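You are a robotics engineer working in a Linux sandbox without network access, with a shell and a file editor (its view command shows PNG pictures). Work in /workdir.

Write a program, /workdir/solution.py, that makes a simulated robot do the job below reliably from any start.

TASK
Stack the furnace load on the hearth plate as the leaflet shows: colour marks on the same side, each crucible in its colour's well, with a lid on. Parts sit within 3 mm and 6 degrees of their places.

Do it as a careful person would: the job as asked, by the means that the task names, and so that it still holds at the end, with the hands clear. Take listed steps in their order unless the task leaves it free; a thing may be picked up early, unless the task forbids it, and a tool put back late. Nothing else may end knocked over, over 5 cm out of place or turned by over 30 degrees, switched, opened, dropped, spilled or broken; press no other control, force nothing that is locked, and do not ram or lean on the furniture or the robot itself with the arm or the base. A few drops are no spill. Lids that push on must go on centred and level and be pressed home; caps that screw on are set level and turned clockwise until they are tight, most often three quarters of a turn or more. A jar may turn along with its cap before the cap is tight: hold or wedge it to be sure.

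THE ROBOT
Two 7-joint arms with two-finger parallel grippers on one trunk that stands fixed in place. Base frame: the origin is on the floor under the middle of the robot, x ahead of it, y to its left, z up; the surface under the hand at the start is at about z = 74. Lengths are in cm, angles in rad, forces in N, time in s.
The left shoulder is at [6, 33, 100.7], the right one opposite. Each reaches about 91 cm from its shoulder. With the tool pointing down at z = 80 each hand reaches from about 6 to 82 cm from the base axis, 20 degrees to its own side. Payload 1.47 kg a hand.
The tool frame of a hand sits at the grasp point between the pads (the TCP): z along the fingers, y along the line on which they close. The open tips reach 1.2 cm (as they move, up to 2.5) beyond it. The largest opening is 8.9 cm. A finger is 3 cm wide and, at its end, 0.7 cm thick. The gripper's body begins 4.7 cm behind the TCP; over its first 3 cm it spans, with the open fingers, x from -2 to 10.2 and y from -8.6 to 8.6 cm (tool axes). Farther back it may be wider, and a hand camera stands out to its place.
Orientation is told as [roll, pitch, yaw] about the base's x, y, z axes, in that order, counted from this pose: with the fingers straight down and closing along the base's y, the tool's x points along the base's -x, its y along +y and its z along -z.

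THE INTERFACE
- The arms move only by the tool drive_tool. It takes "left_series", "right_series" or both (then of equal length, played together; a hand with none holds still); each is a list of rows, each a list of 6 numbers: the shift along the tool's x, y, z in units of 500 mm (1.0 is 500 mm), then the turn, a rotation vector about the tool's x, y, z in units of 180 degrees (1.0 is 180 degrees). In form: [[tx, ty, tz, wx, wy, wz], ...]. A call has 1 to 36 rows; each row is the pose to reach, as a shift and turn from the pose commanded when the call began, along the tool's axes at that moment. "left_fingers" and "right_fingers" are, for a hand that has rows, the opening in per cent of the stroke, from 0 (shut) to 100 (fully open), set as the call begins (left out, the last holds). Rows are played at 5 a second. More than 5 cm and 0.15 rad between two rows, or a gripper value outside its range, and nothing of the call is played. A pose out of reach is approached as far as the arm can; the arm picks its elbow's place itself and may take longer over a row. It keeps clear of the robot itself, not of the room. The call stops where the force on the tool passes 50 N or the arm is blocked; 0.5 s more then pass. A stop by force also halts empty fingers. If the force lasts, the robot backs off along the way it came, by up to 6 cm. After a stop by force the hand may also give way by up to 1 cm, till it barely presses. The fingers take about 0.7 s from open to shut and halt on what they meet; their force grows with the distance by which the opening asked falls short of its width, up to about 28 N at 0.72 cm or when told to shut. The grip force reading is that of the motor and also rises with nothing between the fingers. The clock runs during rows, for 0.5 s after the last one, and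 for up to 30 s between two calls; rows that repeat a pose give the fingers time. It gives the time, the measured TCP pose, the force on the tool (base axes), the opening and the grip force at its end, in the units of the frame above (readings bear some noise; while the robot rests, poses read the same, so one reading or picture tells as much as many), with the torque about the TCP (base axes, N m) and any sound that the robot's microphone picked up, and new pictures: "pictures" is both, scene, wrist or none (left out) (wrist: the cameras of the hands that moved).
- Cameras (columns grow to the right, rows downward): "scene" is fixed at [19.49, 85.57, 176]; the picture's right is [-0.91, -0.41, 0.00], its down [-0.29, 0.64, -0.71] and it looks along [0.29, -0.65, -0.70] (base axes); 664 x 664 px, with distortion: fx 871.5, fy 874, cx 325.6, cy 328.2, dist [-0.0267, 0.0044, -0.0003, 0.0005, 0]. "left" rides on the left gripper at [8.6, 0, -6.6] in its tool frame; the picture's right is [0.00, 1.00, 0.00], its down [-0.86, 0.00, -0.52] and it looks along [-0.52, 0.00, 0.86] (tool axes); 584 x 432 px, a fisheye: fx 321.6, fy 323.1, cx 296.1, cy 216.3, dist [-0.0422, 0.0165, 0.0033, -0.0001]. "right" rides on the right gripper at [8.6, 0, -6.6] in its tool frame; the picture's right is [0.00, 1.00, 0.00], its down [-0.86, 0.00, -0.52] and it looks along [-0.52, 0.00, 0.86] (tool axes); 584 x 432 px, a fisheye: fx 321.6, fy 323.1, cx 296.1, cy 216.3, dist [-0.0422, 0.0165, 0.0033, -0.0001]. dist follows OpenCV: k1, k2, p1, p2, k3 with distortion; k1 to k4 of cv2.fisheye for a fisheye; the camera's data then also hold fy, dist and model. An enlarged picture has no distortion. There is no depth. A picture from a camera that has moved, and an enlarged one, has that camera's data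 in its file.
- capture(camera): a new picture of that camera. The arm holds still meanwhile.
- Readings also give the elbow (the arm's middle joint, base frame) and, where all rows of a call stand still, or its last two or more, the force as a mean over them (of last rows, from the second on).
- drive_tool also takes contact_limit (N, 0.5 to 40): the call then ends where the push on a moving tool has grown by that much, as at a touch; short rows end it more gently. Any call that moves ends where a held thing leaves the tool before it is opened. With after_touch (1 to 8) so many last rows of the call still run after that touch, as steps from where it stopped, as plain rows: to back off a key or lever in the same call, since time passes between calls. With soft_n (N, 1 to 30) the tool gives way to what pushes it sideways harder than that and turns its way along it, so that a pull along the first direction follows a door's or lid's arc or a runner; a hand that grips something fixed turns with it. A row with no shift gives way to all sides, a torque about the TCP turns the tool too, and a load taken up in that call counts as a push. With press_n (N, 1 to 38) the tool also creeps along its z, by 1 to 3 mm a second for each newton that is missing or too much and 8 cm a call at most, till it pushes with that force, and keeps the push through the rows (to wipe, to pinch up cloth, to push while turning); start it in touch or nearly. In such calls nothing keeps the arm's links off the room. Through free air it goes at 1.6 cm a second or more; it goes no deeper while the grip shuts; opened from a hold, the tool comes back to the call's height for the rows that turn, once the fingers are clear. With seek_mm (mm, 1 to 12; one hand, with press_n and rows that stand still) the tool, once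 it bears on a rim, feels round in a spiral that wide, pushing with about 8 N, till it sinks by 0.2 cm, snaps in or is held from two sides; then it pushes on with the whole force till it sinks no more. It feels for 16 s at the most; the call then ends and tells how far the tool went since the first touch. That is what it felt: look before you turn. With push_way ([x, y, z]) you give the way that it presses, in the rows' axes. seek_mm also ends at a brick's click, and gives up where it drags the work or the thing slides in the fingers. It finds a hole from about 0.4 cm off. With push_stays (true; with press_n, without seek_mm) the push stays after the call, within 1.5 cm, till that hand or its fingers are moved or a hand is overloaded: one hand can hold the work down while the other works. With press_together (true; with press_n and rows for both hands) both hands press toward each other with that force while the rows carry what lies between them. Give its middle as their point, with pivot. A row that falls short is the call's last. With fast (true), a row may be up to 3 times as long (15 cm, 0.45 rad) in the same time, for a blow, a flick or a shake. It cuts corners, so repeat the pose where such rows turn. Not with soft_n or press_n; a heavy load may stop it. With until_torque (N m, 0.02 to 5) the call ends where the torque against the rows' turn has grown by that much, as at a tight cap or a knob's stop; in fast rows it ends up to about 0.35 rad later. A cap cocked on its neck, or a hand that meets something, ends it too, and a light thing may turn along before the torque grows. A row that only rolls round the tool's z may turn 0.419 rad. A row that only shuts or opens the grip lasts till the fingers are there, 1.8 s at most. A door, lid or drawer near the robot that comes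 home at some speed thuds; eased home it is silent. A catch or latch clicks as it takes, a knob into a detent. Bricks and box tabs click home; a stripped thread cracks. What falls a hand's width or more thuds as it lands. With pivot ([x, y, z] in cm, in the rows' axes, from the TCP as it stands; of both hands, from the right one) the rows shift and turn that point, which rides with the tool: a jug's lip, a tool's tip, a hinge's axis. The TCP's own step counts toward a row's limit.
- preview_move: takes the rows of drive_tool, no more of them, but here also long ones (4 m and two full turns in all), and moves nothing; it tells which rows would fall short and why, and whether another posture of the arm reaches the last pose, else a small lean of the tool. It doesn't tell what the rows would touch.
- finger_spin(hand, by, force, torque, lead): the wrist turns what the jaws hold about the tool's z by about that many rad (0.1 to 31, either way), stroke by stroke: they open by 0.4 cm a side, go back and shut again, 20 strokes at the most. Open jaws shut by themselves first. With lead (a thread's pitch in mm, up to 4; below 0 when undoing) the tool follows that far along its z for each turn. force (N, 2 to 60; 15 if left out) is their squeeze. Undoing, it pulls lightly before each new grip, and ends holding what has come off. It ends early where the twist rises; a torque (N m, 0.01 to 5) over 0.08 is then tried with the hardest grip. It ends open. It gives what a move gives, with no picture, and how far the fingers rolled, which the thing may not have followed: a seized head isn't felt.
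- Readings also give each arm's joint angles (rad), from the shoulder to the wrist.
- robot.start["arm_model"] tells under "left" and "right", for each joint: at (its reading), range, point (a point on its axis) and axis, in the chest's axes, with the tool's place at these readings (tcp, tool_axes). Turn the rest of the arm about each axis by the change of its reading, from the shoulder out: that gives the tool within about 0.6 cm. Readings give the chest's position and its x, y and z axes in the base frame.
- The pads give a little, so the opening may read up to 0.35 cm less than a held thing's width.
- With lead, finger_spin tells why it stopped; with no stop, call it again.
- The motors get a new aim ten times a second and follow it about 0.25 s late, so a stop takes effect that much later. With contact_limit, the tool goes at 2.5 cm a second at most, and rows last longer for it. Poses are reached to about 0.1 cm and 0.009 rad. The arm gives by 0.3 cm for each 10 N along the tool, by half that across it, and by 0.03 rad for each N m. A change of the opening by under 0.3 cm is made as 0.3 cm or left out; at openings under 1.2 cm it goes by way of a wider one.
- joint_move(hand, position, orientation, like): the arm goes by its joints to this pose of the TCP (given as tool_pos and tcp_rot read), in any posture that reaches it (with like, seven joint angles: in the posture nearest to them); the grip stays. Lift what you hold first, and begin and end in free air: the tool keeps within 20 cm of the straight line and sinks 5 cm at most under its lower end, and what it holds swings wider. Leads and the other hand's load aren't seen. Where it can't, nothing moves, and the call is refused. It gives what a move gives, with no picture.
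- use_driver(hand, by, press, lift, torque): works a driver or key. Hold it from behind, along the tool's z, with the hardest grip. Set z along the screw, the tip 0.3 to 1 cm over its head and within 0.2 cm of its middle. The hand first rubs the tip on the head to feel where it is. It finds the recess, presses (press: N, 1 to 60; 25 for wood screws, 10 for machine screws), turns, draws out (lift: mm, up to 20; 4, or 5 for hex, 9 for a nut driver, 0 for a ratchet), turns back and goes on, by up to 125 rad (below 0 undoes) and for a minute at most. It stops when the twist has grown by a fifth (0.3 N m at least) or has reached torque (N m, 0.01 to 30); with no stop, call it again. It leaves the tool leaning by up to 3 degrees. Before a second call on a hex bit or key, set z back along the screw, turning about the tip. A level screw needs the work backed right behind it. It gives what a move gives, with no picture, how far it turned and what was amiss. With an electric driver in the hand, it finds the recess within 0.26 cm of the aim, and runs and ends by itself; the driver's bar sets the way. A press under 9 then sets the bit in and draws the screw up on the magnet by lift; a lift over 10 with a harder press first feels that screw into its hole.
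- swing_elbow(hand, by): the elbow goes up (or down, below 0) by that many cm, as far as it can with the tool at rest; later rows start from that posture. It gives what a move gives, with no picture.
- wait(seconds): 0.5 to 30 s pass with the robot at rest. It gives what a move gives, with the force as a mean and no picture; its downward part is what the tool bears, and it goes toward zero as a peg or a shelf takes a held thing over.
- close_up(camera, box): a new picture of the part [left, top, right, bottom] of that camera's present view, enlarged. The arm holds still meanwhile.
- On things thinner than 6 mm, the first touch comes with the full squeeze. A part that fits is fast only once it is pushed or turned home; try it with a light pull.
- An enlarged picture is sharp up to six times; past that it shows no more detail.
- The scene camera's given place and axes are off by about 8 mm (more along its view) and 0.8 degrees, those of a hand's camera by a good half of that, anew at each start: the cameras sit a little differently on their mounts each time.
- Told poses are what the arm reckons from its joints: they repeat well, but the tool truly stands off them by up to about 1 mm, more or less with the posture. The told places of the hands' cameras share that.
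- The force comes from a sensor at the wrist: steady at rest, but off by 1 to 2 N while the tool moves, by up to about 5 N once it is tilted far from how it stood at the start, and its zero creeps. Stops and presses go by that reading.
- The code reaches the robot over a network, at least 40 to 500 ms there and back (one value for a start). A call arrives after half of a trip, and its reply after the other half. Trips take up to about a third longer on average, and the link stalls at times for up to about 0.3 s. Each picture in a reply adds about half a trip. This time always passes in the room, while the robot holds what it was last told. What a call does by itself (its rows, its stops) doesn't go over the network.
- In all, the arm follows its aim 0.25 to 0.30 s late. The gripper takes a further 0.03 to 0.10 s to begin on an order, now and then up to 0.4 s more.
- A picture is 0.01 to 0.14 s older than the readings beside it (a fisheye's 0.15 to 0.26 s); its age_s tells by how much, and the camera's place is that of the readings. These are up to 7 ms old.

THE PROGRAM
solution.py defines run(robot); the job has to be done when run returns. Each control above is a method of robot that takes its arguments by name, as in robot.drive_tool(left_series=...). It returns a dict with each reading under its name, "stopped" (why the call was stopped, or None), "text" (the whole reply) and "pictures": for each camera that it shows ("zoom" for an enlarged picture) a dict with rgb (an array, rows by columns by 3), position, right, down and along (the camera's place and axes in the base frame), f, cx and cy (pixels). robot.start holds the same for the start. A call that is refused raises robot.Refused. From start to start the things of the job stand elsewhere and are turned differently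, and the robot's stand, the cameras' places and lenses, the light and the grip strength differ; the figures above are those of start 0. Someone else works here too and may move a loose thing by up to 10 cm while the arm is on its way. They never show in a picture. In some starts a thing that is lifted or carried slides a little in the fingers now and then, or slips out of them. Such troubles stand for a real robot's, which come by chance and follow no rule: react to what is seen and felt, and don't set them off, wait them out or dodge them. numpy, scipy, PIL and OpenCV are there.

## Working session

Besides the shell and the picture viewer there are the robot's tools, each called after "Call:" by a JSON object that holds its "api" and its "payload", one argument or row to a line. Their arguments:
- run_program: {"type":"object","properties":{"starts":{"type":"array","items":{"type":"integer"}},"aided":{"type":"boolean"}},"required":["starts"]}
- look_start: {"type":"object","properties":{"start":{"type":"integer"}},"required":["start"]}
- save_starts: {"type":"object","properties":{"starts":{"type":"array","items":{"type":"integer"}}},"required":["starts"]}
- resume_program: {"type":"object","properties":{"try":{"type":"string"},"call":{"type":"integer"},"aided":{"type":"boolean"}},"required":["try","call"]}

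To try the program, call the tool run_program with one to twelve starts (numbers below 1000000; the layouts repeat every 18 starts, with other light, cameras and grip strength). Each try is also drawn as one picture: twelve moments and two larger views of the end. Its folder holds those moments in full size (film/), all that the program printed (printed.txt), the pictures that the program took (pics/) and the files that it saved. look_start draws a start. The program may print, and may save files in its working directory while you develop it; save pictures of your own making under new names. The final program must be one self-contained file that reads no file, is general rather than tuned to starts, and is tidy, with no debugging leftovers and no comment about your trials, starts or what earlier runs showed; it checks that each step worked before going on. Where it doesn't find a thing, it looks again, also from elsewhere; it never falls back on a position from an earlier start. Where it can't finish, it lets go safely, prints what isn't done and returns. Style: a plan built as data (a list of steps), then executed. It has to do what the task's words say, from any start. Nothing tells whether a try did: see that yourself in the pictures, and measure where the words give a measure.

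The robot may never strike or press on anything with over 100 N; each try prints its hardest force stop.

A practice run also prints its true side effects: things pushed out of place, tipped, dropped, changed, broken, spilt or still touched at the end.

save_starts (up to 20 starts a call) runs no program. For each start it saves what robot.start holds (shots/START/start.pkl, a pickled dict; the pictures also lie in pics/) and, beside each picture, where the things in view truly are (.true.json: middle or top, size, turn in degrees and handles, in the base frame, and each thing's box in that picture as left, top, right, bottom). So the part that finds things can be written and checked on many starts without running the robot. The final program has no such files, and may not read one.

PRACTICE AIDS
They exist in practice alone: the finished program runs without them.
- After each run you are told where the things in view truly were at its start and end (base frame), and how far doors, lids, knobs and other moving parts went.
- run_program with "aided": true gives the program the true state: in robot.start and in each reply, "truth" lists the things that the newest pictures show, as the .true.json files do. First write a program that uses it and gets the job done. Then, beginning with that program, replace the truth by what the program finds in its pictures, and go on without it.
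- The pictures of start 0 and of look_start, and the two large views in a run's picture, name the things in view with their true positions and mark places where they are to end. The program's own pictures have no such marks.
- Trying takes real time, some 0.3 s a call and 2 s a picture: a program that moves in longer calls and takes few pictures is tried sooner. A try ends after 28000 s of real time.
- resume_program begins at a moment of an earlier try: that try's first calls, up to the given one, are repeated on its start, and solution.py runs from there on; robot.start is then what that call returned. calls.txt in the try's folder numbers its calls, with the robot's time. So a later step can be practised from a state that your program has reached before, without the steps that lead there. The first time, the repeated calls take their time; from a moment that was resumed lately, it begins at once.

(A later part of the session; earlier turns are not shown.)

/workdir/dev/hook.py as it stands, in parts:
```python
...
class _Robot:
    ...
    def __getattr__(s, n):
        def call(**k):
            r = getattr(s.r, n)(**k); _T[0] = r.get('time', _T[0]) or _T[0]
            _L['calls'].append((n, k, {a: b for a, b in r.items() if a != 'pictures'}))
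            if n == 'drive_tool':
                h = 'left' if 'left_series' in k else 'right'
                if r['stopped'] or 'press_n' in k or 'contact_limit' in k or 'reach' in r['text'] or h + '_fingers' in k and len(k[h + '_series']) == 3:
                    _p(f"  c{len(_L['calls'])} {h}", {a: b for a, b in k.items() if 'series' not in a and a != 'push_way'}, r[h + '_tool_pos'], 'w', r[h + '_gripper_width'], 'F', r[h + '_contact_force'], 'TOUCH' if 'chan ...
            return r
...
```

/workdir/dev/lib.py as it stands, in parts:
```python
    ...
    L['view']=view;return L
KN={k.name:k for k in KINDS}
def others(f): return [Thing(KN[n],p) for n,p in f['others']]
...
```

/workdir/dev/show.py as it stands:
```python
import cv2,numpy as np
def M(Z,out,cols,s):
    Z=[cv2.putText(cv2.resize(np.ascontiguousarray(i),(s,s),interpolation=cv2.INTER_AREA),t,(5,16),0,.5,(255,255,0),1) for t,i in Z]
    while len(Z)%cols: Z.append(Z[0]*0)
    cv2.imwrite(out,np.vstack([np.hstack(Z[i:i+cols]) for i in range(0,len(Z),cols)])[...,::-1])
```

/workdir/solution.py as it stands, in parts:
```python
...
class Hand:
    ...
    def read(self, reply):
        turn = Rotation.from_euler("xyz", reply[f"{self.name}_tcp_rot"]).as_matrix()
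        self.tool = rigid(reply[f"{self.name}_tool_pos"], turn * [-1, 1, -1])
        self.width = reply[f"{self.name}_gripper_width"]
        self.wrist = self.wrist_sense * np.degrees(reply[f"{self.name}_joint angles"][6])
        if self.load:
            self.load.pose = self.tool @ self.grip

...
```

Call:
{"api": "run_program", "payload": {
  "starts": [1,4,5,8,10,11,12,17]
}}

```text
start 1: the program ran to its end; ended at 24 s after 8 calls; force stops 0; side effects: none; picture: runs/011_start1/film.png
truly, at the start (base frame, cm): hearth plate middle [56.5, -7.3, 75.5], turned -95.0 degrees; kiln shelf middle [69.3, -6.9, 75.1], turned -89.0 degrees; kiln prop middle [70.8, 25.7, 78.4], turned -90.0 degrees; kiln prop middle [69.7, -42.0, 78.4], turned -93.0 degrees; firing ring middle [65.0, 31.9, 75.0], turned -90.0 degrees; red powder crucible middle [65.4, 12.0, 76.4], turned -148.0 degrees; crucible lid middle [53.3, 15.9, 75.1], turned 174.0 degrees; green powder crucible middle [65.3, 21.1, 76.4], turned 180.0 degrees; crucible lid middle [53.2, 26.7, 75.1], turned -61.0 degrees; yellow powder crucible middle [63.9, -41.7, 76.4], turned -93.0 degrees; crucible lid middle [71.2, 19.3, 75.5], turned -90.0 degrees; blue powder crucible middle [58.4, -28.6, 76.4], turned -93.0 degrees; crucible lid middle [60.2, 17.8, 75.5], turned -9.0 degrees; black powder crucible middle [58.7, 24.0, 76.4], turned 110.0 degrees; crucible lid middle [57.7, -41.4, 75.5], turned -93.0 degrees; pink powder crucible middle [65.0, 25.7, 76.4], turned -90.0 degrees
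truly, at the end (base frame, cm): hearth plate middle [56.5, -7.3, 75.5], turned -95.0 degrees; kiln shelf middle [69.3, -6.9, 75.1], turned -89.0 degrees; kiln prop middle [70.8, 25.7, 78.4], turned -90.0 degrees; kiln prop middle [69.7, -42.0, 78.4], turned -93.0 degrees; firing ring middle [65.0, 31.9, 75.0], turned -90.0 degrees; red powder crucible middle [65.4, 12.0, 76.4], turned -148.0 degrees; crucible lid middle [53.3, 15.9, 75.1], turned 174.0 degrees; green powder crucible middle [65.3, 21.1, 76.4], turned 180.0 degrees; crucible lid middle [53.2, 26.7, 75.1], turned -61.0 degrees; yellow powder crucible middle [63.9, -41.7, 76.4], turned -93.0 degrees; crucible lid middle [71.2, 19.3, 75.5], turned -90.0 degrees; blue powder crucible middle [58.4, -28.6, 76.4], turned -93.0 degrees; crucible lid middle [60.2, 17.8, 75.5], turned -9.0 degrees; black powder crucible middle [58.7, 24.0, 76.4], turned 110.0 degrees; crucible lid middle [57.7, -41.4, 75.5], turned -93.0 degrees; pink powder crucible middle [65.0, 25.7, 76.4], turned -90.0 degrees
ations):
           ~~~^^^^^^^^^^^^^^^^^^^^^^^^^^^^^^^^^^^^^^^^^^^^^^^^^^^^^^^^^^^^^^^^^^^
  File "solution.py", line 1067, in <genexpr>
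    if not any(bench.find_plate(self.overview(*spot), spot) for spot in stations):
               ~~~~~~~~~~~~~~~~^^^^^^^^^^^^^^^^^^^^^^^^^^^^
  File "solution.py", line 773, in find_plate
    found = fit(view, PLATE.shape, start, LEVEL, riders, reach=1)
  File "solution.py", line 1329, in fit
    name = next((k.name for k in KINDS if k.shape is shape), '?')
                                 ^^^^^
NameError: name 'KINDS' is not defined. Did you mean: 'TINTS'?

start 4: the program ran to its end; ended at 20 s after 8 calls; force stops 0; side effects: none; picture: runs/011_start4/film.png
truly, at the start (base frame, cm): hearth plate middle [59.3, -4.4, 75.5], turned -89.0 degrees; kiln shelf middle [71.5, -3.0, 75.1], turned -90.0 degrees; kiln prop middle [71.6, 30.7, 78.4], turned -94.0 degrees; kiln prop middle [71.4, -37.0, 78.4], turned -90.0 degrees; firing ring middle [65.0, 36.9, 75.0], turned -90.0 degrees; red powder crucible middle [69.9, 16.6, 76.4], turned 116.0 degrees; crucible lid middle [53.8, 22.2, 75.3], turned -146.0 degrees; green powder crucible middle [58.8, 30.7, 76.4], turned -90.0 degrees; crucible lid middle [65.0, 17.9, 75.5], turned -90.0 degrees; yellow powder crucible middle [65.6, -37.0, 76.4], turned -90.0 degrees; crucible lid middle [71.2, 24.3, 75.5], turned -90.0 degrees; blue powder crucible middle [59.3, -24.3, 76.4], turned -90.0 degrees; crucible lid middle [59.9, 23.0, 75.5], turned -69.0 degrees; black powder crucible middle [65.1, 22.3, 76.4], turned -8.0 degrees; crucible lid middle [59.4, -37.1, 75.5], turned -90.0 degrees; pink powder crucible middle [53.6, 28.5, 76.0], turned -73.0 degrees
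truly, at the end (base frame, cm): hearth plate middle [59.3, -4.4, 75.5], turned -89.0 degrees; kiln shelf middle [71.5, -3.0, 75.1], turned -90.0 degrees; kiln prop middle [71.6, 30.7, 78.4], turned -94.0 degrees; kiln prop middle [71.4, -37.0, 78.4], turned -90.0 degrees; firing ring middle [65.0, 36.9, 75.0], turned -90.0 degrees; red powder crucible middle [69.9, 16.6, 76.4], turned 116.0 degrees; crucible lid middle [53.8, 22.2, 75.3], turned -146.0 degrees; green powder crucible middle [58.8, 30.7, 76.4], turned -90.0 degrees; crucible lid middle [65.0, 17.9, 75.5], turned -90.0 degrees; yellow powder crucible middle [65.6, -37.0, 76.4], turned -90.0 degrees; crucible lid middle [71.2, 24.3, 75.5], turned -90.0 degrees; blue powder crucible middle [59.3, -24.3, 76.4], turned -90.0 degrees; crucible lid middle [59.9, 23.0, 75.5], turned -69.0 degrees; black powder crucible middle [65.1, 22.3, 76.4], turned -8.0 degrees; crucible lid middle [59.4, -37.1, 75.5], turned -90.0 degrees; pink powder crucible middle [53.6, 28.5, 76.0], turned -73.0 degrees
ations):
           ~~~^^^^^^^^^^^^^^^^^^^^^^^^^^^^^^^^^^^^^^^^^^^^^^^^^^^^^^^^^^^^^^^^^^^
  File "solution.py", line 1067, in <genexpr>
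    if not any(bench.find_plate(self.overview(*spot), spot) for spot in stations):
               ~~~~~~~~~~~~~~~~^^^^^^^^^^^^^^^^^^^^^^^^^^^^
  File "solution.py", line 773, in find_plate
    found = fit(view, PLATE.shape, start, LEVEL, riders, reach=1)
  File "solution.py", line 1329, in fit
    name = next((k.name for k in KINDS if k.shape is shape), '?')
                                 ^^^^^
NameError: name 'KINDS' is not defined. Did you mean: 'TINTS'?

start 5: the program ran to its end; ended at 18 s after 7 calls; force stops 0; side effects: none; picture: runs/011_start5/film.png
truly, at the start (base frame, cm): hearth plate middle [57.4, 6.5, 75.5], turned -94.0 degrees; kiln shelf middle [70.1, 7.2, 75.1], turned -90.0 degrees; kiln prop middle [70.4, 40.2, 78.4], turned -89.0 degrees; kiln prop middle [70.8, -26.9, 78.4], turned -90.0 degrees; firing ring middle [64.5, 46.3, 75.0], turned -89.0 degrees; red powder crucible middle [71.2, 33.2, 76.4], turned 132.0 degrees; crucible lid middle [57.1, 32.9, 75.5], turned -172.0 degrees; green powder crucible middle [53.6, 25.6, 76.0], turned -122.0 degrees; crucible lid middle [64.9, 27.3, 75.5], turned -89.0 degrees; yellow powder crucible middle [65.0, -26.9, 76.4], turned -90.0 degrees; crucible lid middle [62.2, 39.1, 75.5], turned 149.0 degrees; blue powder crucible middle [58.8, -14.1, 76.4], turned -90.0 degrees; crucible lid middle [71.7, 26.8, 75.5], turned 78.0 degrees; black powder crucible middle [64.1, 33.4, 76.4], turned -72.0 degrees; crucible lid middle [58.8, -26.9, 75.5], turned -90.0 degrees; pink powder crucible middle [56.6, 40.1, 76.4], turned -122.0 degrees
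truly, at the end (base frame, cm): hearth plate middle [57.4, 6.5, 75.5], turned -94.0 degrees; kiln shelf middle [70.1, 7.2, 75.1], turned -90.0 degrees; kiln prop middle [70.4, 40.2, 78.4], turned -89.0 degrees; kiln prop middle [70.8, -26.9, 78.4], turned -90.0 degrees; firing ring middle [64.5, 46.3, 75.0], turned -89.0 degrees; red powder crucible middle [71.2, 33.2, 76.4], turned 132.0 degrees; crucible lid middle [57.1, 32.9, 75.5], turned -172.0 degrees; green powder crucible middle [53.6, 25.6, 76.0], turned -122.0 degrees; crucible lid middle [64.9, 27.3, 75.5], turned -89.0 degrees; yellow powder crucible middle [65.0, -26.9, 76.4], turned -90.0 degrees; crucible lid middle [62.2, 39.1, 75.5], turned 149.0 degrees; blue powder crucible middle [58.8, -14.1, 76.4], turned -90.0 degrees; crucible lid middle [71.7, 26.8, 75.5], turned 78.0 degrees; black powder crucible middle [64.1, 33.4, 76.4], turned -72.0 degrees; crucible lid middle [58.8, -26.9, 75.5], turned -90.0 degrees; pink powder crucible middle [56.6, 40.1, 76.4], turned -122.0 degrees
ations):
           ~~~^^^^^^^^^^^^^^^^^^^^^^^^^^^^^^^^^^^^^^^^^^^^^^^^^^^^^^^^^^^^^^^^^^^
  File "solution.py", line 1067, in <genexpr>
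    if not any(bench.find_plate(self.overview(*spot), spot) for spot in stations):
               ~~~~~~~~~~~~~~~~^^^^^^^^^^^^^^^^^^^^^^^^^^^^
  File "solution.py", line 773, in find_plate
    found = fit(view, PLATE.shape, start, LEVEL, riders, reach=1)
  File "solution.py", line 1329, in fit
    name = next((k.name for k in KINDS if k.shape is shape), '?')
                                 ^^^^^
NameError: name 'KINDS' is not defined. Did you mean: 'TINTS'?

start 8: the program ran to its end; ended at 21 s after 8 calls; force stops 0; side effects: none; picture: runs/011_start8/film.png
truly, at the start (base frame, cm): hearth plate middle [55.8, -9.4, 75.5], turned -84.0 degrees; kiln shelf middle [69.7, -8.7, 75.1], turned -86.0 degrees; kiln prop middle [73.8, 21.4, 78.4], turned 163.0 degrees; kiln prop middle [71.2, -42.1, 78.4], turned -84.0 degrees; firing ring middle [65.6, 32.8, 75.0], turned -91.0 degrees; red powder crucible middle [53.6, 19.6, 76.0], turned 73.0 degrees; crucible lid middle [53.6, 26.3, 75.1], turned 65.0 degrees; green powder crucible middle [59.3, 26.7, 76.4], turned -91.0 degrees; crucible lid middle [65.2, 13.8, 75.5], turned -91.0 degrees; yellow powder crucible middle [65.4, -42.7, 76.4], turned -84.0 degrees; crucible lid middle [67.4, 21.7, 75.5], turned -1.0 degrees; blue powder crucible middle [57.9, -30.7, 76.4], turned -84.0 degrees; crucible lid middle [71.4, 13.7, 75.5], turned -91.0 degrees; black powder crucible middle [59.0, 18.6, 76.4], turned -23.0 degrees; crucible lid middle [59.2, -43.4, 75.5], turned -84.0 degrees; pink powder crucible middle [65.4, 26.6, 76.4], turned -91.0 degrees
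truly, at the end (base frame, cm): hearth plate middle [55.8, -9.4, 75.5], turned -84.0 degrees; kiln shelf middle [69.7, -8.7, 75.1], turned -86.0 degrees; kiln prop middle [73.8, 21.4, 78.4], turned 163.0 degrees; kiln prop middle [71.2, -42.1, 78.4], turned -84.0 degrees; firing ring middle [65.6, 32.8, 75.0], turned -91.0 degrees; red powder crucible middle [53.6, 19.6, 76.0], turned 73.0 degrees; crucible lid middle [53.6, 26.3, 75.1], turned 65.0 degrees; green powder crucible middle [59.3, 26.7, 76.4], turned -91.0 degrees; crucible lid middle [65.2, 13.8, 75.5], turned -91.0 degrees; yellow powder crucible middle [65.4, -42.7, 76.4], turned -84.0 degrees; crucible lid middle [67.4, 21.7, 75.5], turned -1.0 degrees; blue powder crucible middle [57.9, -30.7, 76.4], turned -84.0 degrees; crucible lid middle [71.4, 13.7, 75.5], turned -91.0 degrees; black powder crucible middle [59.0, 18.6, 76.4], turned -23.0 degrees; crucible lid middle [59.2, -43.4, 75.5], turned -84.0 degrees; pink powder crucible middle [65.4, 26.6, 76.4], turned -91.0 degrees
ations):
           ~~~^^^^^^^^^^^^^^^^^^^^^^^^^^^^^^^^^^^^^^^^^^^^^^^^^^^^^^^^^^^^^^^^^^^
  File "solution.py", line 1067, in <genexpr>
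    if not any(bench.find_plate(self.overview(*spot), spot) for spot in stations):
               ~~~~~~~~~~~~~~~~^^^^^^^^^^^^^^^^^^^^^^^^^^^^
  File "solution.py", line 773, in find_plate
    found = fit(view, PLATE.shape, start, LEVEL, riders, reach=1)
  File "solution.py", line 1329, in fit
    name = next((k.name for k in KINDS if k.shape is shape), '?')
                                 ^^^^^
NameError: name 'KINDS' is not defined. Did you mean: 'TINTS'?

start 10: the program ran to its end; ended at 20 s after 8 calls; force stops 0; side effects: none; picture: runs/011_start10/film.png
truly, at the start (base frame, cm): hearth plate middle [59.8, -1.8, 75.5], turned 92.0 degrees; kiln shelf middle [71.5, -3.0, 75.1], turned -90.0 degrees; kiln prop middle [72.0, 31.7, 78.4], turned -109.0 degrees; kiln prop middle [70.2, -37.5, 78.4], turned -85.0 degrees; firing ring middle [65.0, 36.9, 75.0], turned -90.0 degrees; red powder crucible middle [72.5, 17.3, 76.4], turned -77.0 degrees; crucible lid middle [53.8, 28.9, 75.3], turned -134.0 degrees; green powder crucible middle [61.0, 30.4, 76.4], turned -20.0 degrees; crucible lid middle [65.0, 17.9, 75.5], turned -90.0 degrees; yellow powder crucible middle [64.4, -38.0, 76.4], turned -85.0 degrees; crucible lid middle [53.3, 22.7, 75.1], turned 100.0 degrees; blue powder crucible middle [57.1, -25.8, 76.4], turned -85.0 degrees; crucible lid middle [58.5, 16.1, 75.6], turned -126.0 degrees; black powder crucible middle [69.7, 22.9, 76.4], turned -44.0 degrees; crucible lid middle [58.2, -38.6, 75.5], turned -85.0 degrees; pink powder crucible middle [59.4, 25.5, 76.4], turned -23.0 degrees
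truly, at the end (base frame, cm): hearth plate middle [59.8, -1.8, 75.5], turned 92.0 degrees; kiln shelf middle [71.5, -3.0, 75.1], turned -90.0 degrees; kiln prop middle [72.0, 31.7, 78.4], turned -109.0 degrees; kiln prop middle [70.2, -37.5, 78.4], turned -85.0 degrees; firing ring middle [65.0, 36.9, 75.0], turned -90.0 degrees; red powder crucible middle [72.5, 17.3, 76.4], turned -77.0 degrees; crucible lid middle [53.8, 28.9, 75.3], turned -134.0 degrees; green powder crucible middle [61.0, 30.4, 76.4], turned -20.0 degrees; crucible lid middle [65.0, 17.9, 75.5], turned -90.0 degrees; yellow powder crucible middle [64.4, -38.0, 76.4], turned -85.0 degrees; crucible lid middle [53.3, 22.7, 75.1], turned 100.0 degrees; blue powder crucible middle [57.1, -25.8, 76.4], turned -85.0 degrees; crucible lid middle [58.5, 16.1, 75.6], turned -126.0 degrees; black powder crucible middle [69.7, 22.9, 76.4], turned -44.0 degrees; crucible lid middle [58.2, -38.6, 75.5], turned -85.0 degrees; pink powder crucible middle [59.4, 25.5, 76.4], turned -23.0 degrees
ations):
           ~~~^^^^^^^^^^^^^^^^^^^^^^^^^^^^^^^^^^^^^^^^^^^^^^^^^^^^^^^^^^^^^^^^^^^
  File "solution.py", line 1067, in <genexpr>
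    if not any(bench.find_plate(self.overview(*spot), spot) for spot in stations):
               ~~~~~~~~~~~~~~~~^^^^^^^^^^^^^^^^^^^^^^^^^^^^
  File "solution.py", line 773, in find_plate
    found = fit(view, PLATE.shape, start, LEVEL, riders, reach=1)
  File "solution.py", line 1329, in fit
    name = next((k.name for k in KINDS if k.shape is shape), '?')
                                 ^^^^^
NameError: name 'KINDS' is not defined. Did you mean: 'TINTS'?

start 11: the program ran to its end; ended at 19 s after 7 calls; force stops 0; side effects: none; picture: runs/011_start11/film.png
truly, at the start (base frame, cm): hearth plate middle [63.5, -8.3, 75.5], turned -88.0 degrees; kiln shelf middle [76.5, -8.0, 75.1], turned -90.0 degrees; kiln prop middle [71.4, 23.1, 78.4], turned -96.0 degrees; kiln prop middle [73.9, -40.7, 78.4], turned -89.0 degrees; firing ring middle [70.0, 31.9, 75.0], turned -90.0 degrees; red powder crucible middle [71.7, 18.0, 76.4], turned -161.0 degrees; crucible lid middle [66.5, 26.2, 75.5], turned -94.0 degrees; green powder crucible middle [77.4, 25.9, 76.4], turned -165.0 degrees; crucible lid middle [70.0, 12.9, 75.5], turned -90.0 degrees; yellow powder crucible middle [68.1, -40.8, 76.4], turned -89.0 degrees; crucible lid middle [76.2, 19.3, 75.5], turned -90.0 degrees; blue powder crucible middle [61.7, -28.1, 76.4], turned -89.0 degrees; crucible lid middle [76.2, 12.9, 75.5], turned -90.0 degrees; black powder crucible middle [63.8, 12.9, 76.4], turned -90.0 degrees; crucible lid middle [61.9, -40.9, 75.5], turned -89.0 degrees; pink powder crucible middle [58.5, 24.6, 76.0], turned -50.0 degrees
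truly, at the end (base frame, cm): hearth plate middle [63.5, -8.3, 75.5], turned -88.0 degrees; kiln shelf middle [76.5, -8.0, 75.1], turned -90.0 degrees; kiln prop middle [71.4, 23.1, 78.4], turned -96.0 degrees; kiln prop middle [73.9, -40.7, 78.4], turned -89.0 degrees; firing ring middle [70.0, 31.9, 75.0], turned -90.0 degrees; red powder crucible middle [71.7, 18.0, 76.4], turned -161.0 degrees; crucible lid middle [66.5, 26.2, 75.5], turned -94.0 degrees; green powder crucible middle [77.4, 25.9, 76.4], turned -165.0 degrees; crucible lid middle [70.0, 12.9, 75.5], turned -90.0 degrees; yellow powder crucible middle [68.1, -40.8, 76.4], turned -89.0 degrees; crucible lid middle [76.2, 19.3, 75.5], turned -90.0 degrees; blue powder crucible middle [61.7, -28.1, 76.4], turned -89.0 degrees; crucible lid middle [76.2, 12.9, 75.5], turned -90.0 degrees; black powder crucible middle [63.8, 12.9, 76.4], turned -90.0 degrees; crucible lid middle [61.9, -40.9, 75.5], turned -89.0 degrees; pink powder crucible middle [58.5, 24.6, 76.0], turned -50.0 degrees
ations):
           ~~~^^^^^^^^^^^^^^^^^^^^^^^^^^^^^^^^^^^^^^^^^^^^^^^^^^^^^^^^^^^^^^^^^^^
  File "solution.py", line 1067, in <genexpr>
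    if not any(bench.find_plate(self.overview(*spot), spot) for spot in stations):
               ~~~~~~~~~~~~~~~~^^^^^^^^^^^^^^^^^^^^^^^^^^^^
  File "solution.py", line 773, in find_plate
    found = fit(view, PLATE.shape, start, LEVEL, riders, reach=1)
  File "solution.py", line 1329, in fit
    name = next((k.name for k in KINDS if k.shape is shape), '?')
                                 ^^^^^
NameError: name 'KINDS' is not defined. Did you mean: 'TINTS'?

start 12: the program ran to its end; ended at 19 s after 7 calls; force stops 0; side effects: none; picture: runs/011_start12/film.png
truly, at the start (base frame, cm): hearth plate middle [63.8, -1.8, 75.5], turned -88.0 degrees; kiln shelf middle [76.5, -3.0, 75.1], turned -90.0 degrees; kiln prop middle [76.1, 24.1, 78.4], turned -163.0 degrees; kiln prop middle [75.5, -37.2, 78.4], turned -94.0 degrees; firing ring middle [70.0, 36.9, 75.0], turned -90.0 degrees; red powder crucible middle [58.6, 30.6, 76.0], turned 157.0 degrees; crucible lid middle [68.8, 24.8, 75.5], turned 55.0 degrees; green powder crucible middle [77.6, 31.3, 76.4], turned -116.0 degrees; crucible lid middle [70.0, 17.9, 75.5], turned -90.0 degrees; yellow powder crucible middle [69.7, -36.9, 76.4], turned -94.0 degrees; crucible lid middle [65.3, 19.0, 75.5], turned 80.0 degrees; blue powder crucible middle [64.3, -23.7, 76.4], turned -94.0 degrees; crucible lid middle [76.0, 16.1, 75.6], turned -94.0 degrees; black powder crucible middle [58.4, 22.3, 76.0], turned -129.0 degrees; crucible lid middle [63.5, -36.4, 75.5], turned -94.0 degrees; pink powder crucible middle [68.2, 30.6, 76.4], turned -107.0 degrees
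truly, at the end (base frame, cm): hearth plate middle [63.8, -1.8, 75.5], turned -88.0 degrees; kiln shelf middle [76.5, -3.0, 75.1], turned -90.0 degrees; kiln prop middle [76.1, 24.1, 78.4], turned -163.0 degrees; kiln prop middle [75.5, -37.2, 78.4], turned -94.0 degrees; firing ring middle [70.0, 36.9, 75.0], turned -90.0 degrees; red powder crucible middle [58.6, 30.6, 76.0], turned 157.0 degrees; crucible lid middle [68.8, 24.8, 75.5], turned 55.0 degrees; green powder crucible middle [77.6, 31.3, 76.4], turned -116.0 degrees; crucible lid middle [70.0, 17.9, 75.5], turned -90.0 degrees; yellow powder crucible middle [69.7, -36.9, 76.4], turned -94.0 degrees; crucible lid middle [65.3, 19.0, 75.5], turned 80.0 degrees; blue powder crucible middle [64.3, -23.7, 76.4], turned -94.0 degrees; crucible lid middle [76.0, 16.1, 75.6], turned -94.0 degrees; black powder crucible middle [58.4, 22.3, 76.0], turned -129.0 degrees; crucible lid middle [63.5, -36.4, 75.5], turned -94.0 degrees; pink powder crucible middle [68.2, 30.6, 76.4], turned -107.0 degrees
ations):
           ~~~^^^^^^^^^^^^^^^^^^^^^^^^^^^^^^^^^^^^^^^^^^^^^^^^^^^^^^^^^^^^^^^^^^^
  File "solution.py", line 1067, in <genexpr>
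    if not any(bench.find_plate(self.overview(*spot), spot) for spot in stations):
               ~~~~~~~~~~~~~~~~^^^^^^^^^^^^^^^^^^^^^^^^^^^^
  File "solution.py", line 773, in find_plate
    found = fit(view, PLATE.shape, start, LEVEL, riders, reach=1)
  File "solution.py", line 1329, in fit
    name = next((k.name for k in KINDS if k.shape is shape), '?')
                                 ^^^^^
NameError: name 'KINDS' is not defined. Did you mean: 'TINTS'?

start 17: the program ran to its end; ended at 19 s after 7 calls; force stops 0; side effects: none; picture: runs/011_start17/film.png
truly, at the start (base frame, cm): hearth plate middle [62.8, 2.1, 75.5], turned -83.0 degrees; kiln shelf middle [76.5, 2.0, 75.1], turned -90.0 degrees; kiln prop middle [75.8, 35.7, 78.4], turned -90.0 degrees; kiln prop middle [74.1, -32.3, 78.4], turned -97.0 degrees; firing ring middle [70.0, 41.9, 75.0], turned -90.0 degrees; red powder crucible middle [58.6, 23.8, 76.0], turned 101.0 degrees; crucible lid middle [64.7, 28.1, 75.5], turned -112.0 degrees; green powder crucible middle [64.7, 33.7, 76.4], turned -37.0 degrees; crucible lid middle [58.8, 33.8, 75.3], turned 12.0 degrees; yellow powder crucible middle [68.3, -31.6, 76.4], turned -97.0 degrees; crucible lid middle [74.4, 29.5, 75.5], turned -77.0 degrees; blue powder crucible middle [63.7, -18.1, 76.4], turned -97.0 degrees; crucible lid middle [72.2, 21.5, 75.5], turned 96.0 degrees; black powder crucible middle [66.0, 22.6, 76.4], turned -23.0 degrees; crucible lid middle [62.2, -30.8, 75.5], turned -97.0 degrees; pink powder crucible middle [70.0, 35.7, 76.4], turned -90.0 degrees
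truly, at the end (base frame, cm): hearth plate middle [62.8, 2.1, 75.5], turned -83.0 degrees; kiln shelf middle [76.5, 2.0, 75.1], turned -90.0 degrees; kiln prop middle [75.8, 35.7, 78.4], turned -90.0 degrees; kiln prop middle [74.1, -32.3, 78.4], turned -97.0 degrees; firing ring middle [70.0, 41.9, 75.0], turned -90.0 degrees; red powder crucible middle [58.6, 23.8, 76.0], turned 101.0 degrees; crucible lid middle [64.7, 28.1, 75.5], turned -112.0 degrees; green powder crucible middle [64.7, 33.7, 76.4], turned -37.0 degrees; crucible lid middle [58.8, 33.8, 75.3], turned 12.0 degrees; yellow powder crucible middle [68.3, -31.6, 76.4], turned -97.0 degrees; crucible lid middle [74.4, 29.5, 75.5], turned -77.0 degrees; blue powder crucible middle [63.7, -18.1, 76.4], turned -97.0 degrees; crucible lid middle [72.2, 21.5, 75.5], turned 96.0 degrees; black powder crucible middle [66.0, 22.6, 76.4], turned -23.0 degrees; crucible lid middle [62.2, -30.8, 75.5], turned -97.0 degrees; pink powder crucible middle [70.0, 35.7, 76.4], turned -90.0 degrees
ations):
           ~~~^^^^^^^^^^^^^^^^^^^^^^^^^^^^^^^^^^^^^^^^^^^^^^^^^^^^^^^^^^^^^^^^^^^
  File "solution.py", line 1067, in <genexpr>
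    if not any(bench.find_plate(self.overview(*spot), spot) for spot in stations):
               ~~~~~~~~~~~~~~~~^^^^^^^^^^^^^^^^^^^^^^^^^^^^
  File "solution.py", line 773, in find_plate
    found = fit(view, PLATE.shape, start, LEVEL, riders, reach=1)
  File "solution.py", line 1329, in fit
    name = next((k.name for k in KINDS if k.shape is shape), '?')
                                 ^^^^^
NameError: name 'KINDS' is not defined. Did you mean: 'TINTS'?
```

```bash
cd /workdir; sed -i 's/for k in KINDS if/for k in (PLATE, *PARTS) if/' dev/hook.py; sed -i 's/for k in KINDS}/for k in (PLATE,*PARTS)}/' dev/lib.py
cat > dev/lint.py <<'E'
import ast,builtins,symtable,sys,re
src=open('/workdir/solution.py').read()
top=symtable.symtable(src,'s','exec')
defined={s.get_name() for s in top.get_symbols() if s.is_assigned() or s.is_imported() or s.is_namespace()}|set(dir(builtins))|{'_F'}
used=set()
def walk(t):
    for s in t.get_symbols():
        if s.is_referenced() and (s.is_global() or t is top):
            used.add(s.get_name())
            if s.get_name() not in defined: print('UNDEFINED',s.get_name(),'in',t.get_name())
    for c in t.get_children(): walk(c)
walk(top)
tree=ast.parse(src)
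attrs={n.attr for n in ast.walk(tree) if isinstance(n,ast.Attribute)}
stored={n.attr for n in ast.walk(tree) if isinstance(n,ast.Attribute) and isinstance(n.ctx,ast.Store)}
fields=set()
for c in ast.walk(tree):
    if isinstance(c,ast.ClassDef):
        for n in c.body:
            if isinstance(n,ast.FunctionDef): fields.add(n.name)
            if isinstance(n,ast.AnnAssign): fields.add(n.target.id)
for n in ast.walk(tree):
    if isinstance(n,ast.Attribute) and isinstance(n.value,ast.Name) and n.value.id in('self','hand','bench','thing','grasp','place','kind','view','found','worker','base','plate') and n.attr not in stored|fields: print('ATTR?',n.value.id,n.attr,n.lineno)
if len(sys.argv)>1:
    print('unused',sorted(n for n in defined-set(dir(builtins))-used if n not in('run','_F')))
    print('unused members',sorted(f for f in fields|stored if f not in {n.attr for n in ast.walk(tree) if isinstance(n,ast.Attribute) and isinstance(n.ctx,ast.Load)} and f'"{f}"' not in src and not f.startswith('__')))
    print('long',[i+1 for i,l in enumerate(src.split('\n')) if len(l)>100])
E
cat > build.sh <<'E'
#!/bin/bash
cd /workdir; cat src/[0-9]*.py > solution.py
[ "$1" = final ] || cat dev/hook.py $1 >> solution.py
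python -c "import solution"
python dev/lint.py $([ "$1" = final ] && echo all)
E
./build.sh
```

```text
UNDEFINED self in top
UNDEFINED thing in top
ATTR? found sum 463
```

Call:
{"api": "run_program", "payload": {
  "starts": [12]
}}

```text
start 12: the program ran to its end; ended at 1644 s after 736 calls; force stops 1, the hardest at 50 N; side effects: none; picture: runs/012_start12/film.png
truly, at the start (base frame, cm): hearth plate middle [63.8, -1.8, 75.5], turned -88.0 degrees; kiln shelf middle [76.5, -3.0, 75.1], turned -90.0 degrees; kiln prop middle [76.1, 24.1, 78.4], turned -163.0 degrees; kiln prop middle [75.5, -37.2, 78.4], turned -94.0 degrees; firing ring middle [70.0, 36.9, 75.0], turned -90.0 degrees; red powder crucible middle [58.6, 30.6, 76.0], turned 157.0 degrees; crucible lid middle [68.8, 24.8, 75.5], turned 55.0 degrees; green powder crucible middle [77.6, 31.3, 76.4], turned -116.0 degrees; crucible lid middle [70.0, 17.9, 75.5], turned -90.0 degrees; yellow powder crucible middle [69.7, -36.9, 76.4], turned -94.0 degrees; crucible lid middle [65.3, 19.0, 75.5], turned 80.0 degrees; blue powder crucible middle [64.3, -23.7, 76.4], turned -94.0 degrees; crucible lid middle [76.0, 16.1, 75.6], turned -94.0 degrees; black powder crucible middle [58.4, 22.3, 76.0], turned -129.0 degrees; crucible lid middle [63.5, -36.4, 75.5], turned -94.0 degrees; pink powder crucible middle [68.2, 30.6, 76.4], turned -107.0 degrees
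truly, at the end (base frame, cm): hearth plate middle [63.8, -1.8, 75.5], turned -88.0 degrees; kiln shelf middle [63.9, -1.7, 82.7], turned -88.0 degrees; kiln prop middle [63.4, 9.8, 79.2], turned 92.0 degrees; kiln prop middle [64.2, -13.3, 79.2], turned -88.0 degrees; firing ring middle [60.1, -1.8, 76.6], turned -100.0 degrees; red powder crucible middle [63.5, 5.4, 77.5], turned 84.0 degrees; crucible lid middle [63.7, 5.4, 86.7], turned 57.0 degrees; green powder crucible middle [63.8, 0.6, 77.5], turned -173.0 degrees; crucible lid middle [63.8, 0.6, 79.6], turned -134.0 degrees; yellow powder crucible middle [63.9, -4.1, 77.5], turned -31.0 degrees; crucible lid middle [63.5, 5.4, 79.6], turned 34.0 degrees; blue powder crucible middle [64.0, -8.9, 77.5], turned -75.0 degrees; crucible lid middle [63.8, 0.7, 86.7], turned -152.0 degrees; black powder crucible middle [63.6, 5.4, 84.6], turned -139.0 degrees; crucible lid middle [64.1, -8.9, 79.6], turned -31.0 degrees; pink powder crucible middle [63.8, 0.7, 84.6], turned -178.0 degrees
firing ring: the part is not between the fingers
blue crucible: the part slipped out of the fingers
inspect the upper tier: the lid of the black crucible does not sit right
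lid of the black crucible: the part was not found
lid of the black crucible: the part was not found
lid of the black crucible: the part was not found
lid of the black crucible: the part was not found
lid of the black crucible: the part was not found
lid of the black crucible: the part was not found
lid of the black crucible: the part was not found
lid of the black crucible: the part was not found
Not done: lid of the black crucible, inspect the upper tier, take the hands away
```

```bash
cd /workdir; f=runs/012_start12/out.txt; grep -E "SITS" $f | awk '{$1="";print}' | sed 's/SITS//; s/lid of the /L-/; s/ crucible//' | cut -c1-90; grep SHORT $f | sed 's/.*SHORT//; s/lid of the /L-/; s/ crucible//' | tr '\n' ';'; echo; grep -B8 -A12 "slipped" $f | cut -c1-260
```

```text
  first prop True [0.04 0.04 0.14|-0.3 0.3 -0.0] s0.99 sh0.84
  second prop True [-0.08 0.10 0.16|-179.8 -0.1 -0.1] s0.94 sh0.93
  firing ring True [-0.06 -0.17 -0.04|75.1 0.3 0.0] s0.75 sh0.78
  red True [0.03 -0.00 0.05|14.5 0.1 0.1] s0.93 sh0.85
  green True [0.04 0.06 0.02|30.2 -0.0 -0.3] s0.93 sh0.86
  yellow True [-0.05 0.11 0.11|150.2 -0.0 -0.1] s0.95 sh0.87
  blue True [-0.03 0.05 0.06|105.1 -0.1 -0.0] s0.97 sh0.85
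  L-red True [-0.01 -0.08 -0.11|30.1 0.3 -0.1] s0.84 sh0.99
  L-green True [0.03 -0.02 -0.12|15.3 -3.4 -1.3] s1.00 sh0.94
  L-yellow False [0.11 -0.04 0.02|-60.2 -6.4 1.6] s0.80 sh0.89
  L-yellow True [0.12 -0.02 -0.11|-60.2 -0.4 2.6] s0.88 sh1.00
  L-blue True [0.00 -0.08 -0.12|45.2 -2.0 -0.2] s0.94 sh0.91
  first prop True [0.14 0.15 0.04|-0.1 -0.3 0.2] s0.91 sh0.76
  second prop True [0.01 0.03 0.06|179.9 0.9 0.6] s1.00 sh0.76
  firing ring True [-0.05 -0.09 -0.02|75.1 -0.5 -0.3] s0.95 sh0.78
  L-red True [0.09 -0.08 -0.00|30.1 -5.3 -0.3] s1.00 sh0.87
  L-green True [0.09 -0.02 -0.03|15.2 -3.1 2.3] s1.00 sh0.95
  L-yellow True [0.06 -0.11 -0.04|-60.4 -4.3 1.4] s1.00 sh0.94
  L-blue True [0.11 0.03 0.00|45.2 -4.0 -1.3] s1.00 sh0.88
  shelf True [0.03 -0.00 -0.09|0.0 0.1 -0.3] s0.96 sh0.83
  black True [0.05 0.03 0.07|74.9 -0.1 0.1] s0.91 sh0.85
  pink True [0.00 0.01 0.05|14.2 0.0 0.1] s0.95 sh0.85
  purple True [-0.08 0.03 0.10|150.2 -0.1 -0.1] s0.97 sh0.87
  orange True [-0.03 0.05 -0.01|150.0 -0.1 -0.1] s0.98 sh0.85
  L-black True [-0.07 -0.06 -0.14|15.1 -1.1 -0.8] s0.92 sh0.79
  L-pink True [-0.06 0.02 -0.03|15.1 -3.2 -0.8] s0.98 sh0.94
  L-purple True [-0.03 0.03 -0.13|-29.9 -2.9 -0.0] s0.95 sh0.93
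  L-orange True [-0.03 -0.04 -0.12|-45.0 -4.0 0.5] s1.00 sh0.91
  L-black False [0.05 0.13 0.01|15.0 -1.7 -2.4] s0.35 sh0.90
  L-black False [0.04 0.18 -0.00|14.5 -1.1 -2.1] s0.33 sh1.00
  L-black False [-0.15 0.03 0.01|14.8 -3.3 -2.2] s0.25 sh1.00
 first prop [0.07 0.01 0.15]; second prop [0.01 0.06 0.16]; firing ring [-0.26  0.12 -0.07]; red [-0.02  0.01  0.04]; green [ 0.07 -0.03  0.02]; yellow [0.06 0.03 0.06]; blue [0.07 0.04 0.04]; L-red [-0.   -0.07 -0.07]; L-green [ 0.03 -0.04 -0.03]; L-yellow [ 0.08  0.05 -0.05]; L-blue [ 0.07  0.03 -0.04]; shelf [-0.01 -0.01 -0.12]; black [ 0.03 -0.03  0.03]; pink [-0.02 -0.02  0.05]; purple [-0.03  0.05  0.03]; orange [-0.01 -0.02 -0.05]; L-black [ 0.02 -0.05 -0.04]; L-pink [-0.01 -0.03  0.13]; L-purple [ 0.03  0.03 -0.06]; L-orange [0.11 0.   0.03];
 382.7 == STEP blue crucible
 382.7   grasp right [64.32 -23.57 74.50|-0.7 -0.0 -0.0] tool [14.  0. -0.] w 2.7 cost 1.7
 392.6   c187 right {'contact_limit': 4} [64.36, -23.65, 79.49] w 3.89 F [0.1, 0.4, 0.0]  stops so far: 1, the hardest at 50 N
 392.6     v59 measure crucible [64.34 -23.62 74.64|-0.4 0.0 -0.0] d [-0.01  0.11  0.03] tool [-0.02 -0.04  4.85] s0.99 sh1.00
 394.1   c189 right {'contact_limit': 4} [64.37, -23.69, 78.79] w 3.89 F [-0.2, 0.0, 0.1]  stops so far: 1, the hardest at 50 N
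 395.5   c190 right {'right_fingers': 0.0} [64.37, -23.69, 78.79] w 2.63 F [-0.2, 0.0, 0.1]  stops so far: 1, the hardest at 50 N
 397.5   c191 right {} [64.33, -23.69, 88.84] w 0.0 F [-0.1, 0.0, -0.1] stopped in row 5 (right hand): the held thing left the tool; the commanded pose is now the measured one stops so far: 1, the hardest at 50 N
 399.7   v60 refresh gone new blue(64.4,-25.3,t0)
 399.7 !! put the part slipped out of the fingers
 399.7 == STEP blue crucible
 399.7   grasp right [64.39 -25.34 74.53|-0.3 -0.0 0.0] tool [60. -0.  0.] w 2.7 cost 2.0
 415.3   c197 right {'contact_limit': 4} [64.34, -25.35, 79.52] w 3.82 F [-0.4, -0.4, -0.1]  stops so far: 1, the hardest at 50 N
 415.3     v62 measure crucible [64.37 -25.27 74.65|-0.1 0.0 -0.0] d [0.02 0.05 0.06] tool [ 0.08 -0.01  4.87] s0.99 sh1.00
 416.8   c199 right {'contact_limit': 4} [64.29, -25.27, 78.84] w 3.82 F [-0.3, -0.2, -0.1]  stops so far: 1, the hardest at 50 N
 418.2   c200 right {'right_fingers': 0.0} [64.3, -25.27, 78.86] w 2.74 F [-0.2, -0.2, 0.3]  stops so far: 1, the hardest at 50 N
 422.0     v63 sight_load crucible [63.86 -9.04 84.69|17.1 0.9 -1.6] d [-0.04 -0.09  0.08] tool [-0.07 -0.02  4.13] s0.36 sh0.77
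 422.0     v63 sight_load crucible [63.94 -8.95 83.90|17.1 -0.8 -0.2] d [ 0. -0. -0.] tool [0.04 0.04 4.92] s0.98 sh0.82
 422.0     v63 sight_base plate [63.68 -1.74 76.15|-87.9 -0.0 0.0] d [-0.04  0.01 -0.02] tool [ 7.02 -1.83 12.66] s0.91 sh0.37
 427.8   c205 right {'contact_limit': 4} [63.97, -9.03, 82.08] w 2.74 F [-0.2, -0.2, -0.7]  stops so far: 1, the hardest at 50 N
 427.8     v64 sight_load crucible [63.93 -9.01 77.16|17.1 0.1 -0.0] d [-0.    0.01  0.  ] tool [0.05 0.04 4.92] s1.00 sh0.82
 427.8     v64 sight_base plate [63.72 -1.79 76.20|-87.9 -0.0 -0.0] d [ 0.04 -0.05  0.05] tool [ 7.04 -1.77  5.86] s0.95 sh0.19
```

View /workdir/runs/012_start12/film.png

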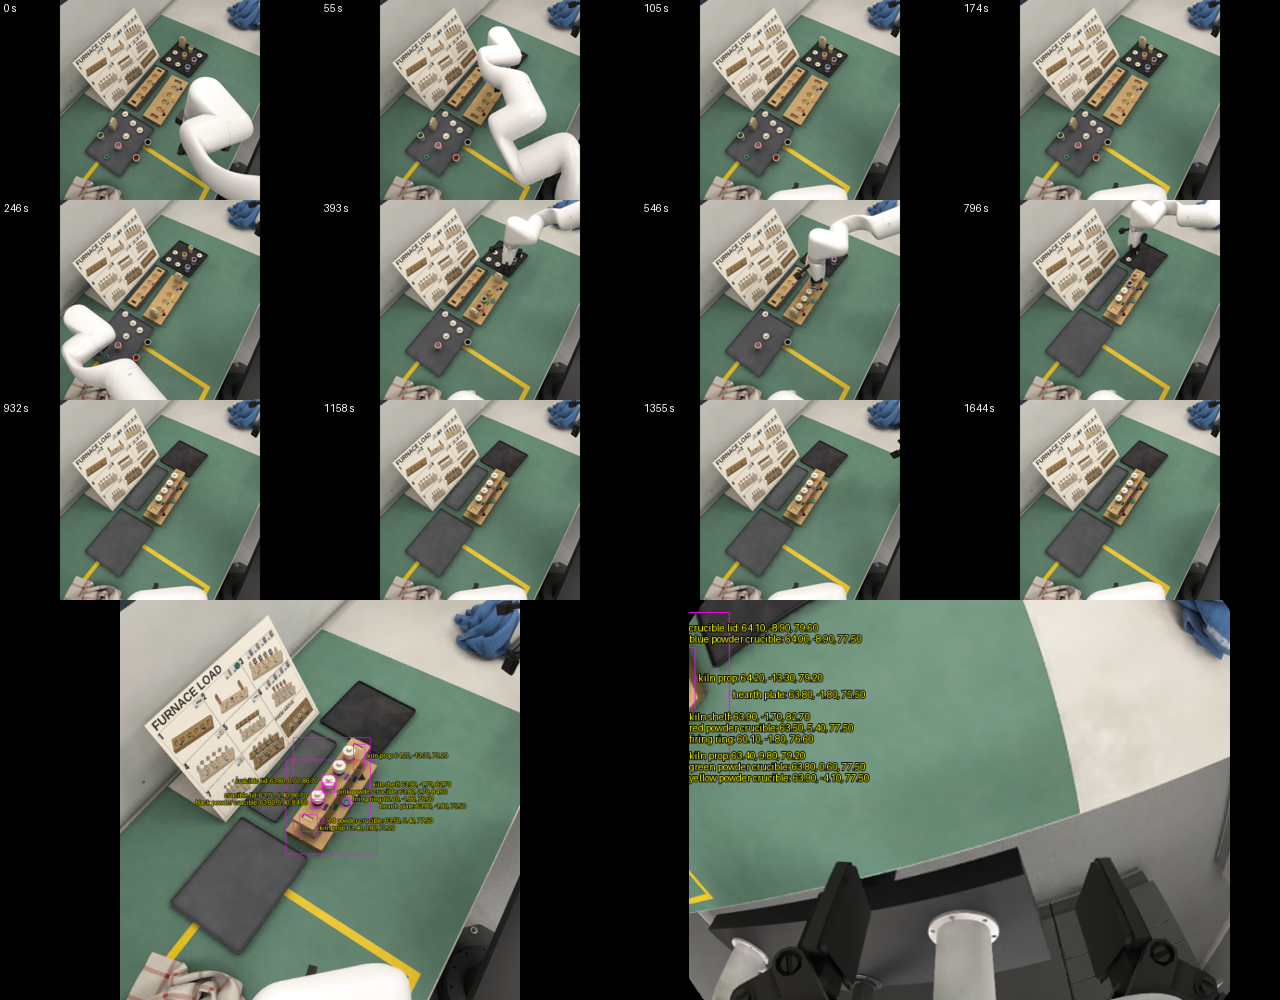

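```bash
cd /workdir; sed -i "s/'stopped')) and 'joints allow'/'stopped', 'stops so far')) and 'joints allow'/" dev/hook.py; f=runs/012_start12/out.txt; grep -n -m1 "stops so far" $f | cut -c1-20; n=$(grep -n -m1 "stops so far" $f | cut -d: -f1); sed -n "$((n-8)),$((n+5))p" $f | cut -c1-330; grep -A9 "== SURVEY" $f | tail -11 | cut -c1-200; head -12 $f | cut -c1-200; tail -1 $f
```

```text
81: 288.8   c128 lef
 272.6   c119 left {'contact_limit': 4} [64.35, 33.72, 77.29] w 3.13 F [0.1, 0.2, 0.3]  
 274.0   c120 left {'left_fingers': 0.0} [64.44, 33.78, 77.31] w 1.91 F [0.1, 0.3, 0.5]  
 279.1     v40 sight_load ring [60.18 -1.83 84.68|-12.7 0.1 0.3] d [-0.03  0.05 -0.05] tool [-0.12 -0.03  2.8 ] s0.86 sh0.67
 279.1     v40 sight_base plate [63.72 -1.74 76.11|-88.2 -0.0 -0.0] d [ 0.01  0.01 -0.09] tool [ 2.97 -1.73 11.38] s0.96 sh0.73
 282.9   c124 left {'contact_limit': 4} [60.35, -1.91, 80.67] w 1.91 F [0.2, -0.1, 0.3]  
 282.9     v41 sight_load ring [60.15 -1.78 78.01|-13.0 1.4 0.3] d [-0.11  0.06  0.14] tool [-0.24 -0.03  2.66] s0.89 sh0.67
 282.9     v41 sight_base plate [63.77 -1.75 76.15|-88.1 -0.0 -0.0] d [ 0.04 -0.01  0.05] tool [ 2.92 -1.76  4.52] s0.81 sh0.36
 286.0   c127 left {'contact_limit': 4} [60.36, -2.02, 79.26] w 1.91 F [-0.3, 0.2, 0.3] TOUCH 
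 288.8   c128 left {'press_n': 8, 'seek_mm': 3} [60.14, -1.85, 78.75] w 1.91 F [0.5, -0.5, 0.3] stopped in row 3 (left hand): the force on the tool passed its limit at 50 N (the readings are from after the stop); the commanded pose is now the measured one the left tool went since the first touch: [-0.23, 0.18, -0.52] stops so fa
 288.8   SHORT firing ring [-0.26  0.12 -0.07]
 290.2   c129 left {'left_fingers': 30.44943820224719} [60.14, -1.85, 78.74] w 2.74 F [0.2, 0.1, 0.4]  stops so far: 1, the hardest at 50 N
 291.4   SITS firing ring True [-0.06 -0.17 -0.04|75.1 0.3 0.0] s0.75 sh0.78
 291.4 == STEP red crucible
 291.4   grasp left [58.61 30.57 74.21|0.6 -0.0 0.0] tool [ 1. -0.  0.] w 2.7 cost 2.0
--
 841.4 == SURVEY
 849.1   SITS lid of the black crucible False [0.05 0.13 0.01|15.0 -1.7 -2.4] s0.35 sh0.90
 849.1 !! confirm lid of the black crucible
 856.2   SITS lid of the black crucible False [0.04 0.18 -0.00|14.5 -1.1 -2.1] s0.33 sh1.00
 859.5   SITS lid of the black crucible False [-0.15 0.03 0.01|14.8 -3.3 -2.2] s0.25 sh1.00
 859.5 !! confirm the lid of the black crucible does not sit right
 859.5 !! survey the lid of the black crucible does not sit right
 859.5 == STEP lid of the black crucible
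 859.5   grasp left [67.55 50.25 74.41|0.2 -10.6 1.0] tool [ 15. -10.  -2.] w 1.2 cost 11.0
 865.1   v141 refresh gone lid(67.5,50.2,t11) new
  14.8 == SURVEY
  35.7   plate [64.27 -1.70 75.91|-88.6 0.0 0.0]
  54.9 mount left [0.13 0.46 -0.39|-0.4 0.1 -0.4] plate [63.73 -1.79 76.10|-88.2 0.0 0.0]
  78.4 mount right [-0.47 -0.07 0.04|0.3 0.1 0.4] plate [63.77 -1.79 76.21|-87.9 0.0 0.0]
  84.8   v14 refresh gone new shelf(76.5,-2.9,t0) blue(64.5,-23.8,t0) black(58.3,22.3,t0) lid(70.8,-24.3,t0) lid(77.1,-24.7,t0) lid(70.0,18.1,t0) lid(76.0,16.4,t0) lid(65.2,19.1,t0) lid(68.7,25.0,t0)
  98.3   v15 refresh gone new prop(76.2,24.2,t0) green(77.8,31.5,t0) pink(68.3,30.8,t0) red(58.7,30.7,t0) ring(70.2,37.1,t0)
 107.5   v16 refresh gone new prop(75.6,-37.2,t0) yellow(69.8,-36.8,t0) orange(70.2,-30.4,t0) purple(64.0,-30.0,t0) lid(76.5,-30.8,t0) lid(63.6,-36.5,t0)
 132.8   v19 refresh gone red(58.5,30.4,t0) new red(58.9,30.7,t5)
 150.0   v21 refresh gone ring(70.2,36.7,t16) new ring(70.1,37.0,t0)
 176.7    plate None [63.77 -1.79 76.21|-87.9 0.0 0.0]
 176.7    shelf None [76.49 -2.98 75.73|-89.7 -0.0 -0.0]
 176.7    crucible blue [64.32 -23.57 74.50|-0.7 -0.0 -0.0]
1644.1 cpu 457.927668885
```

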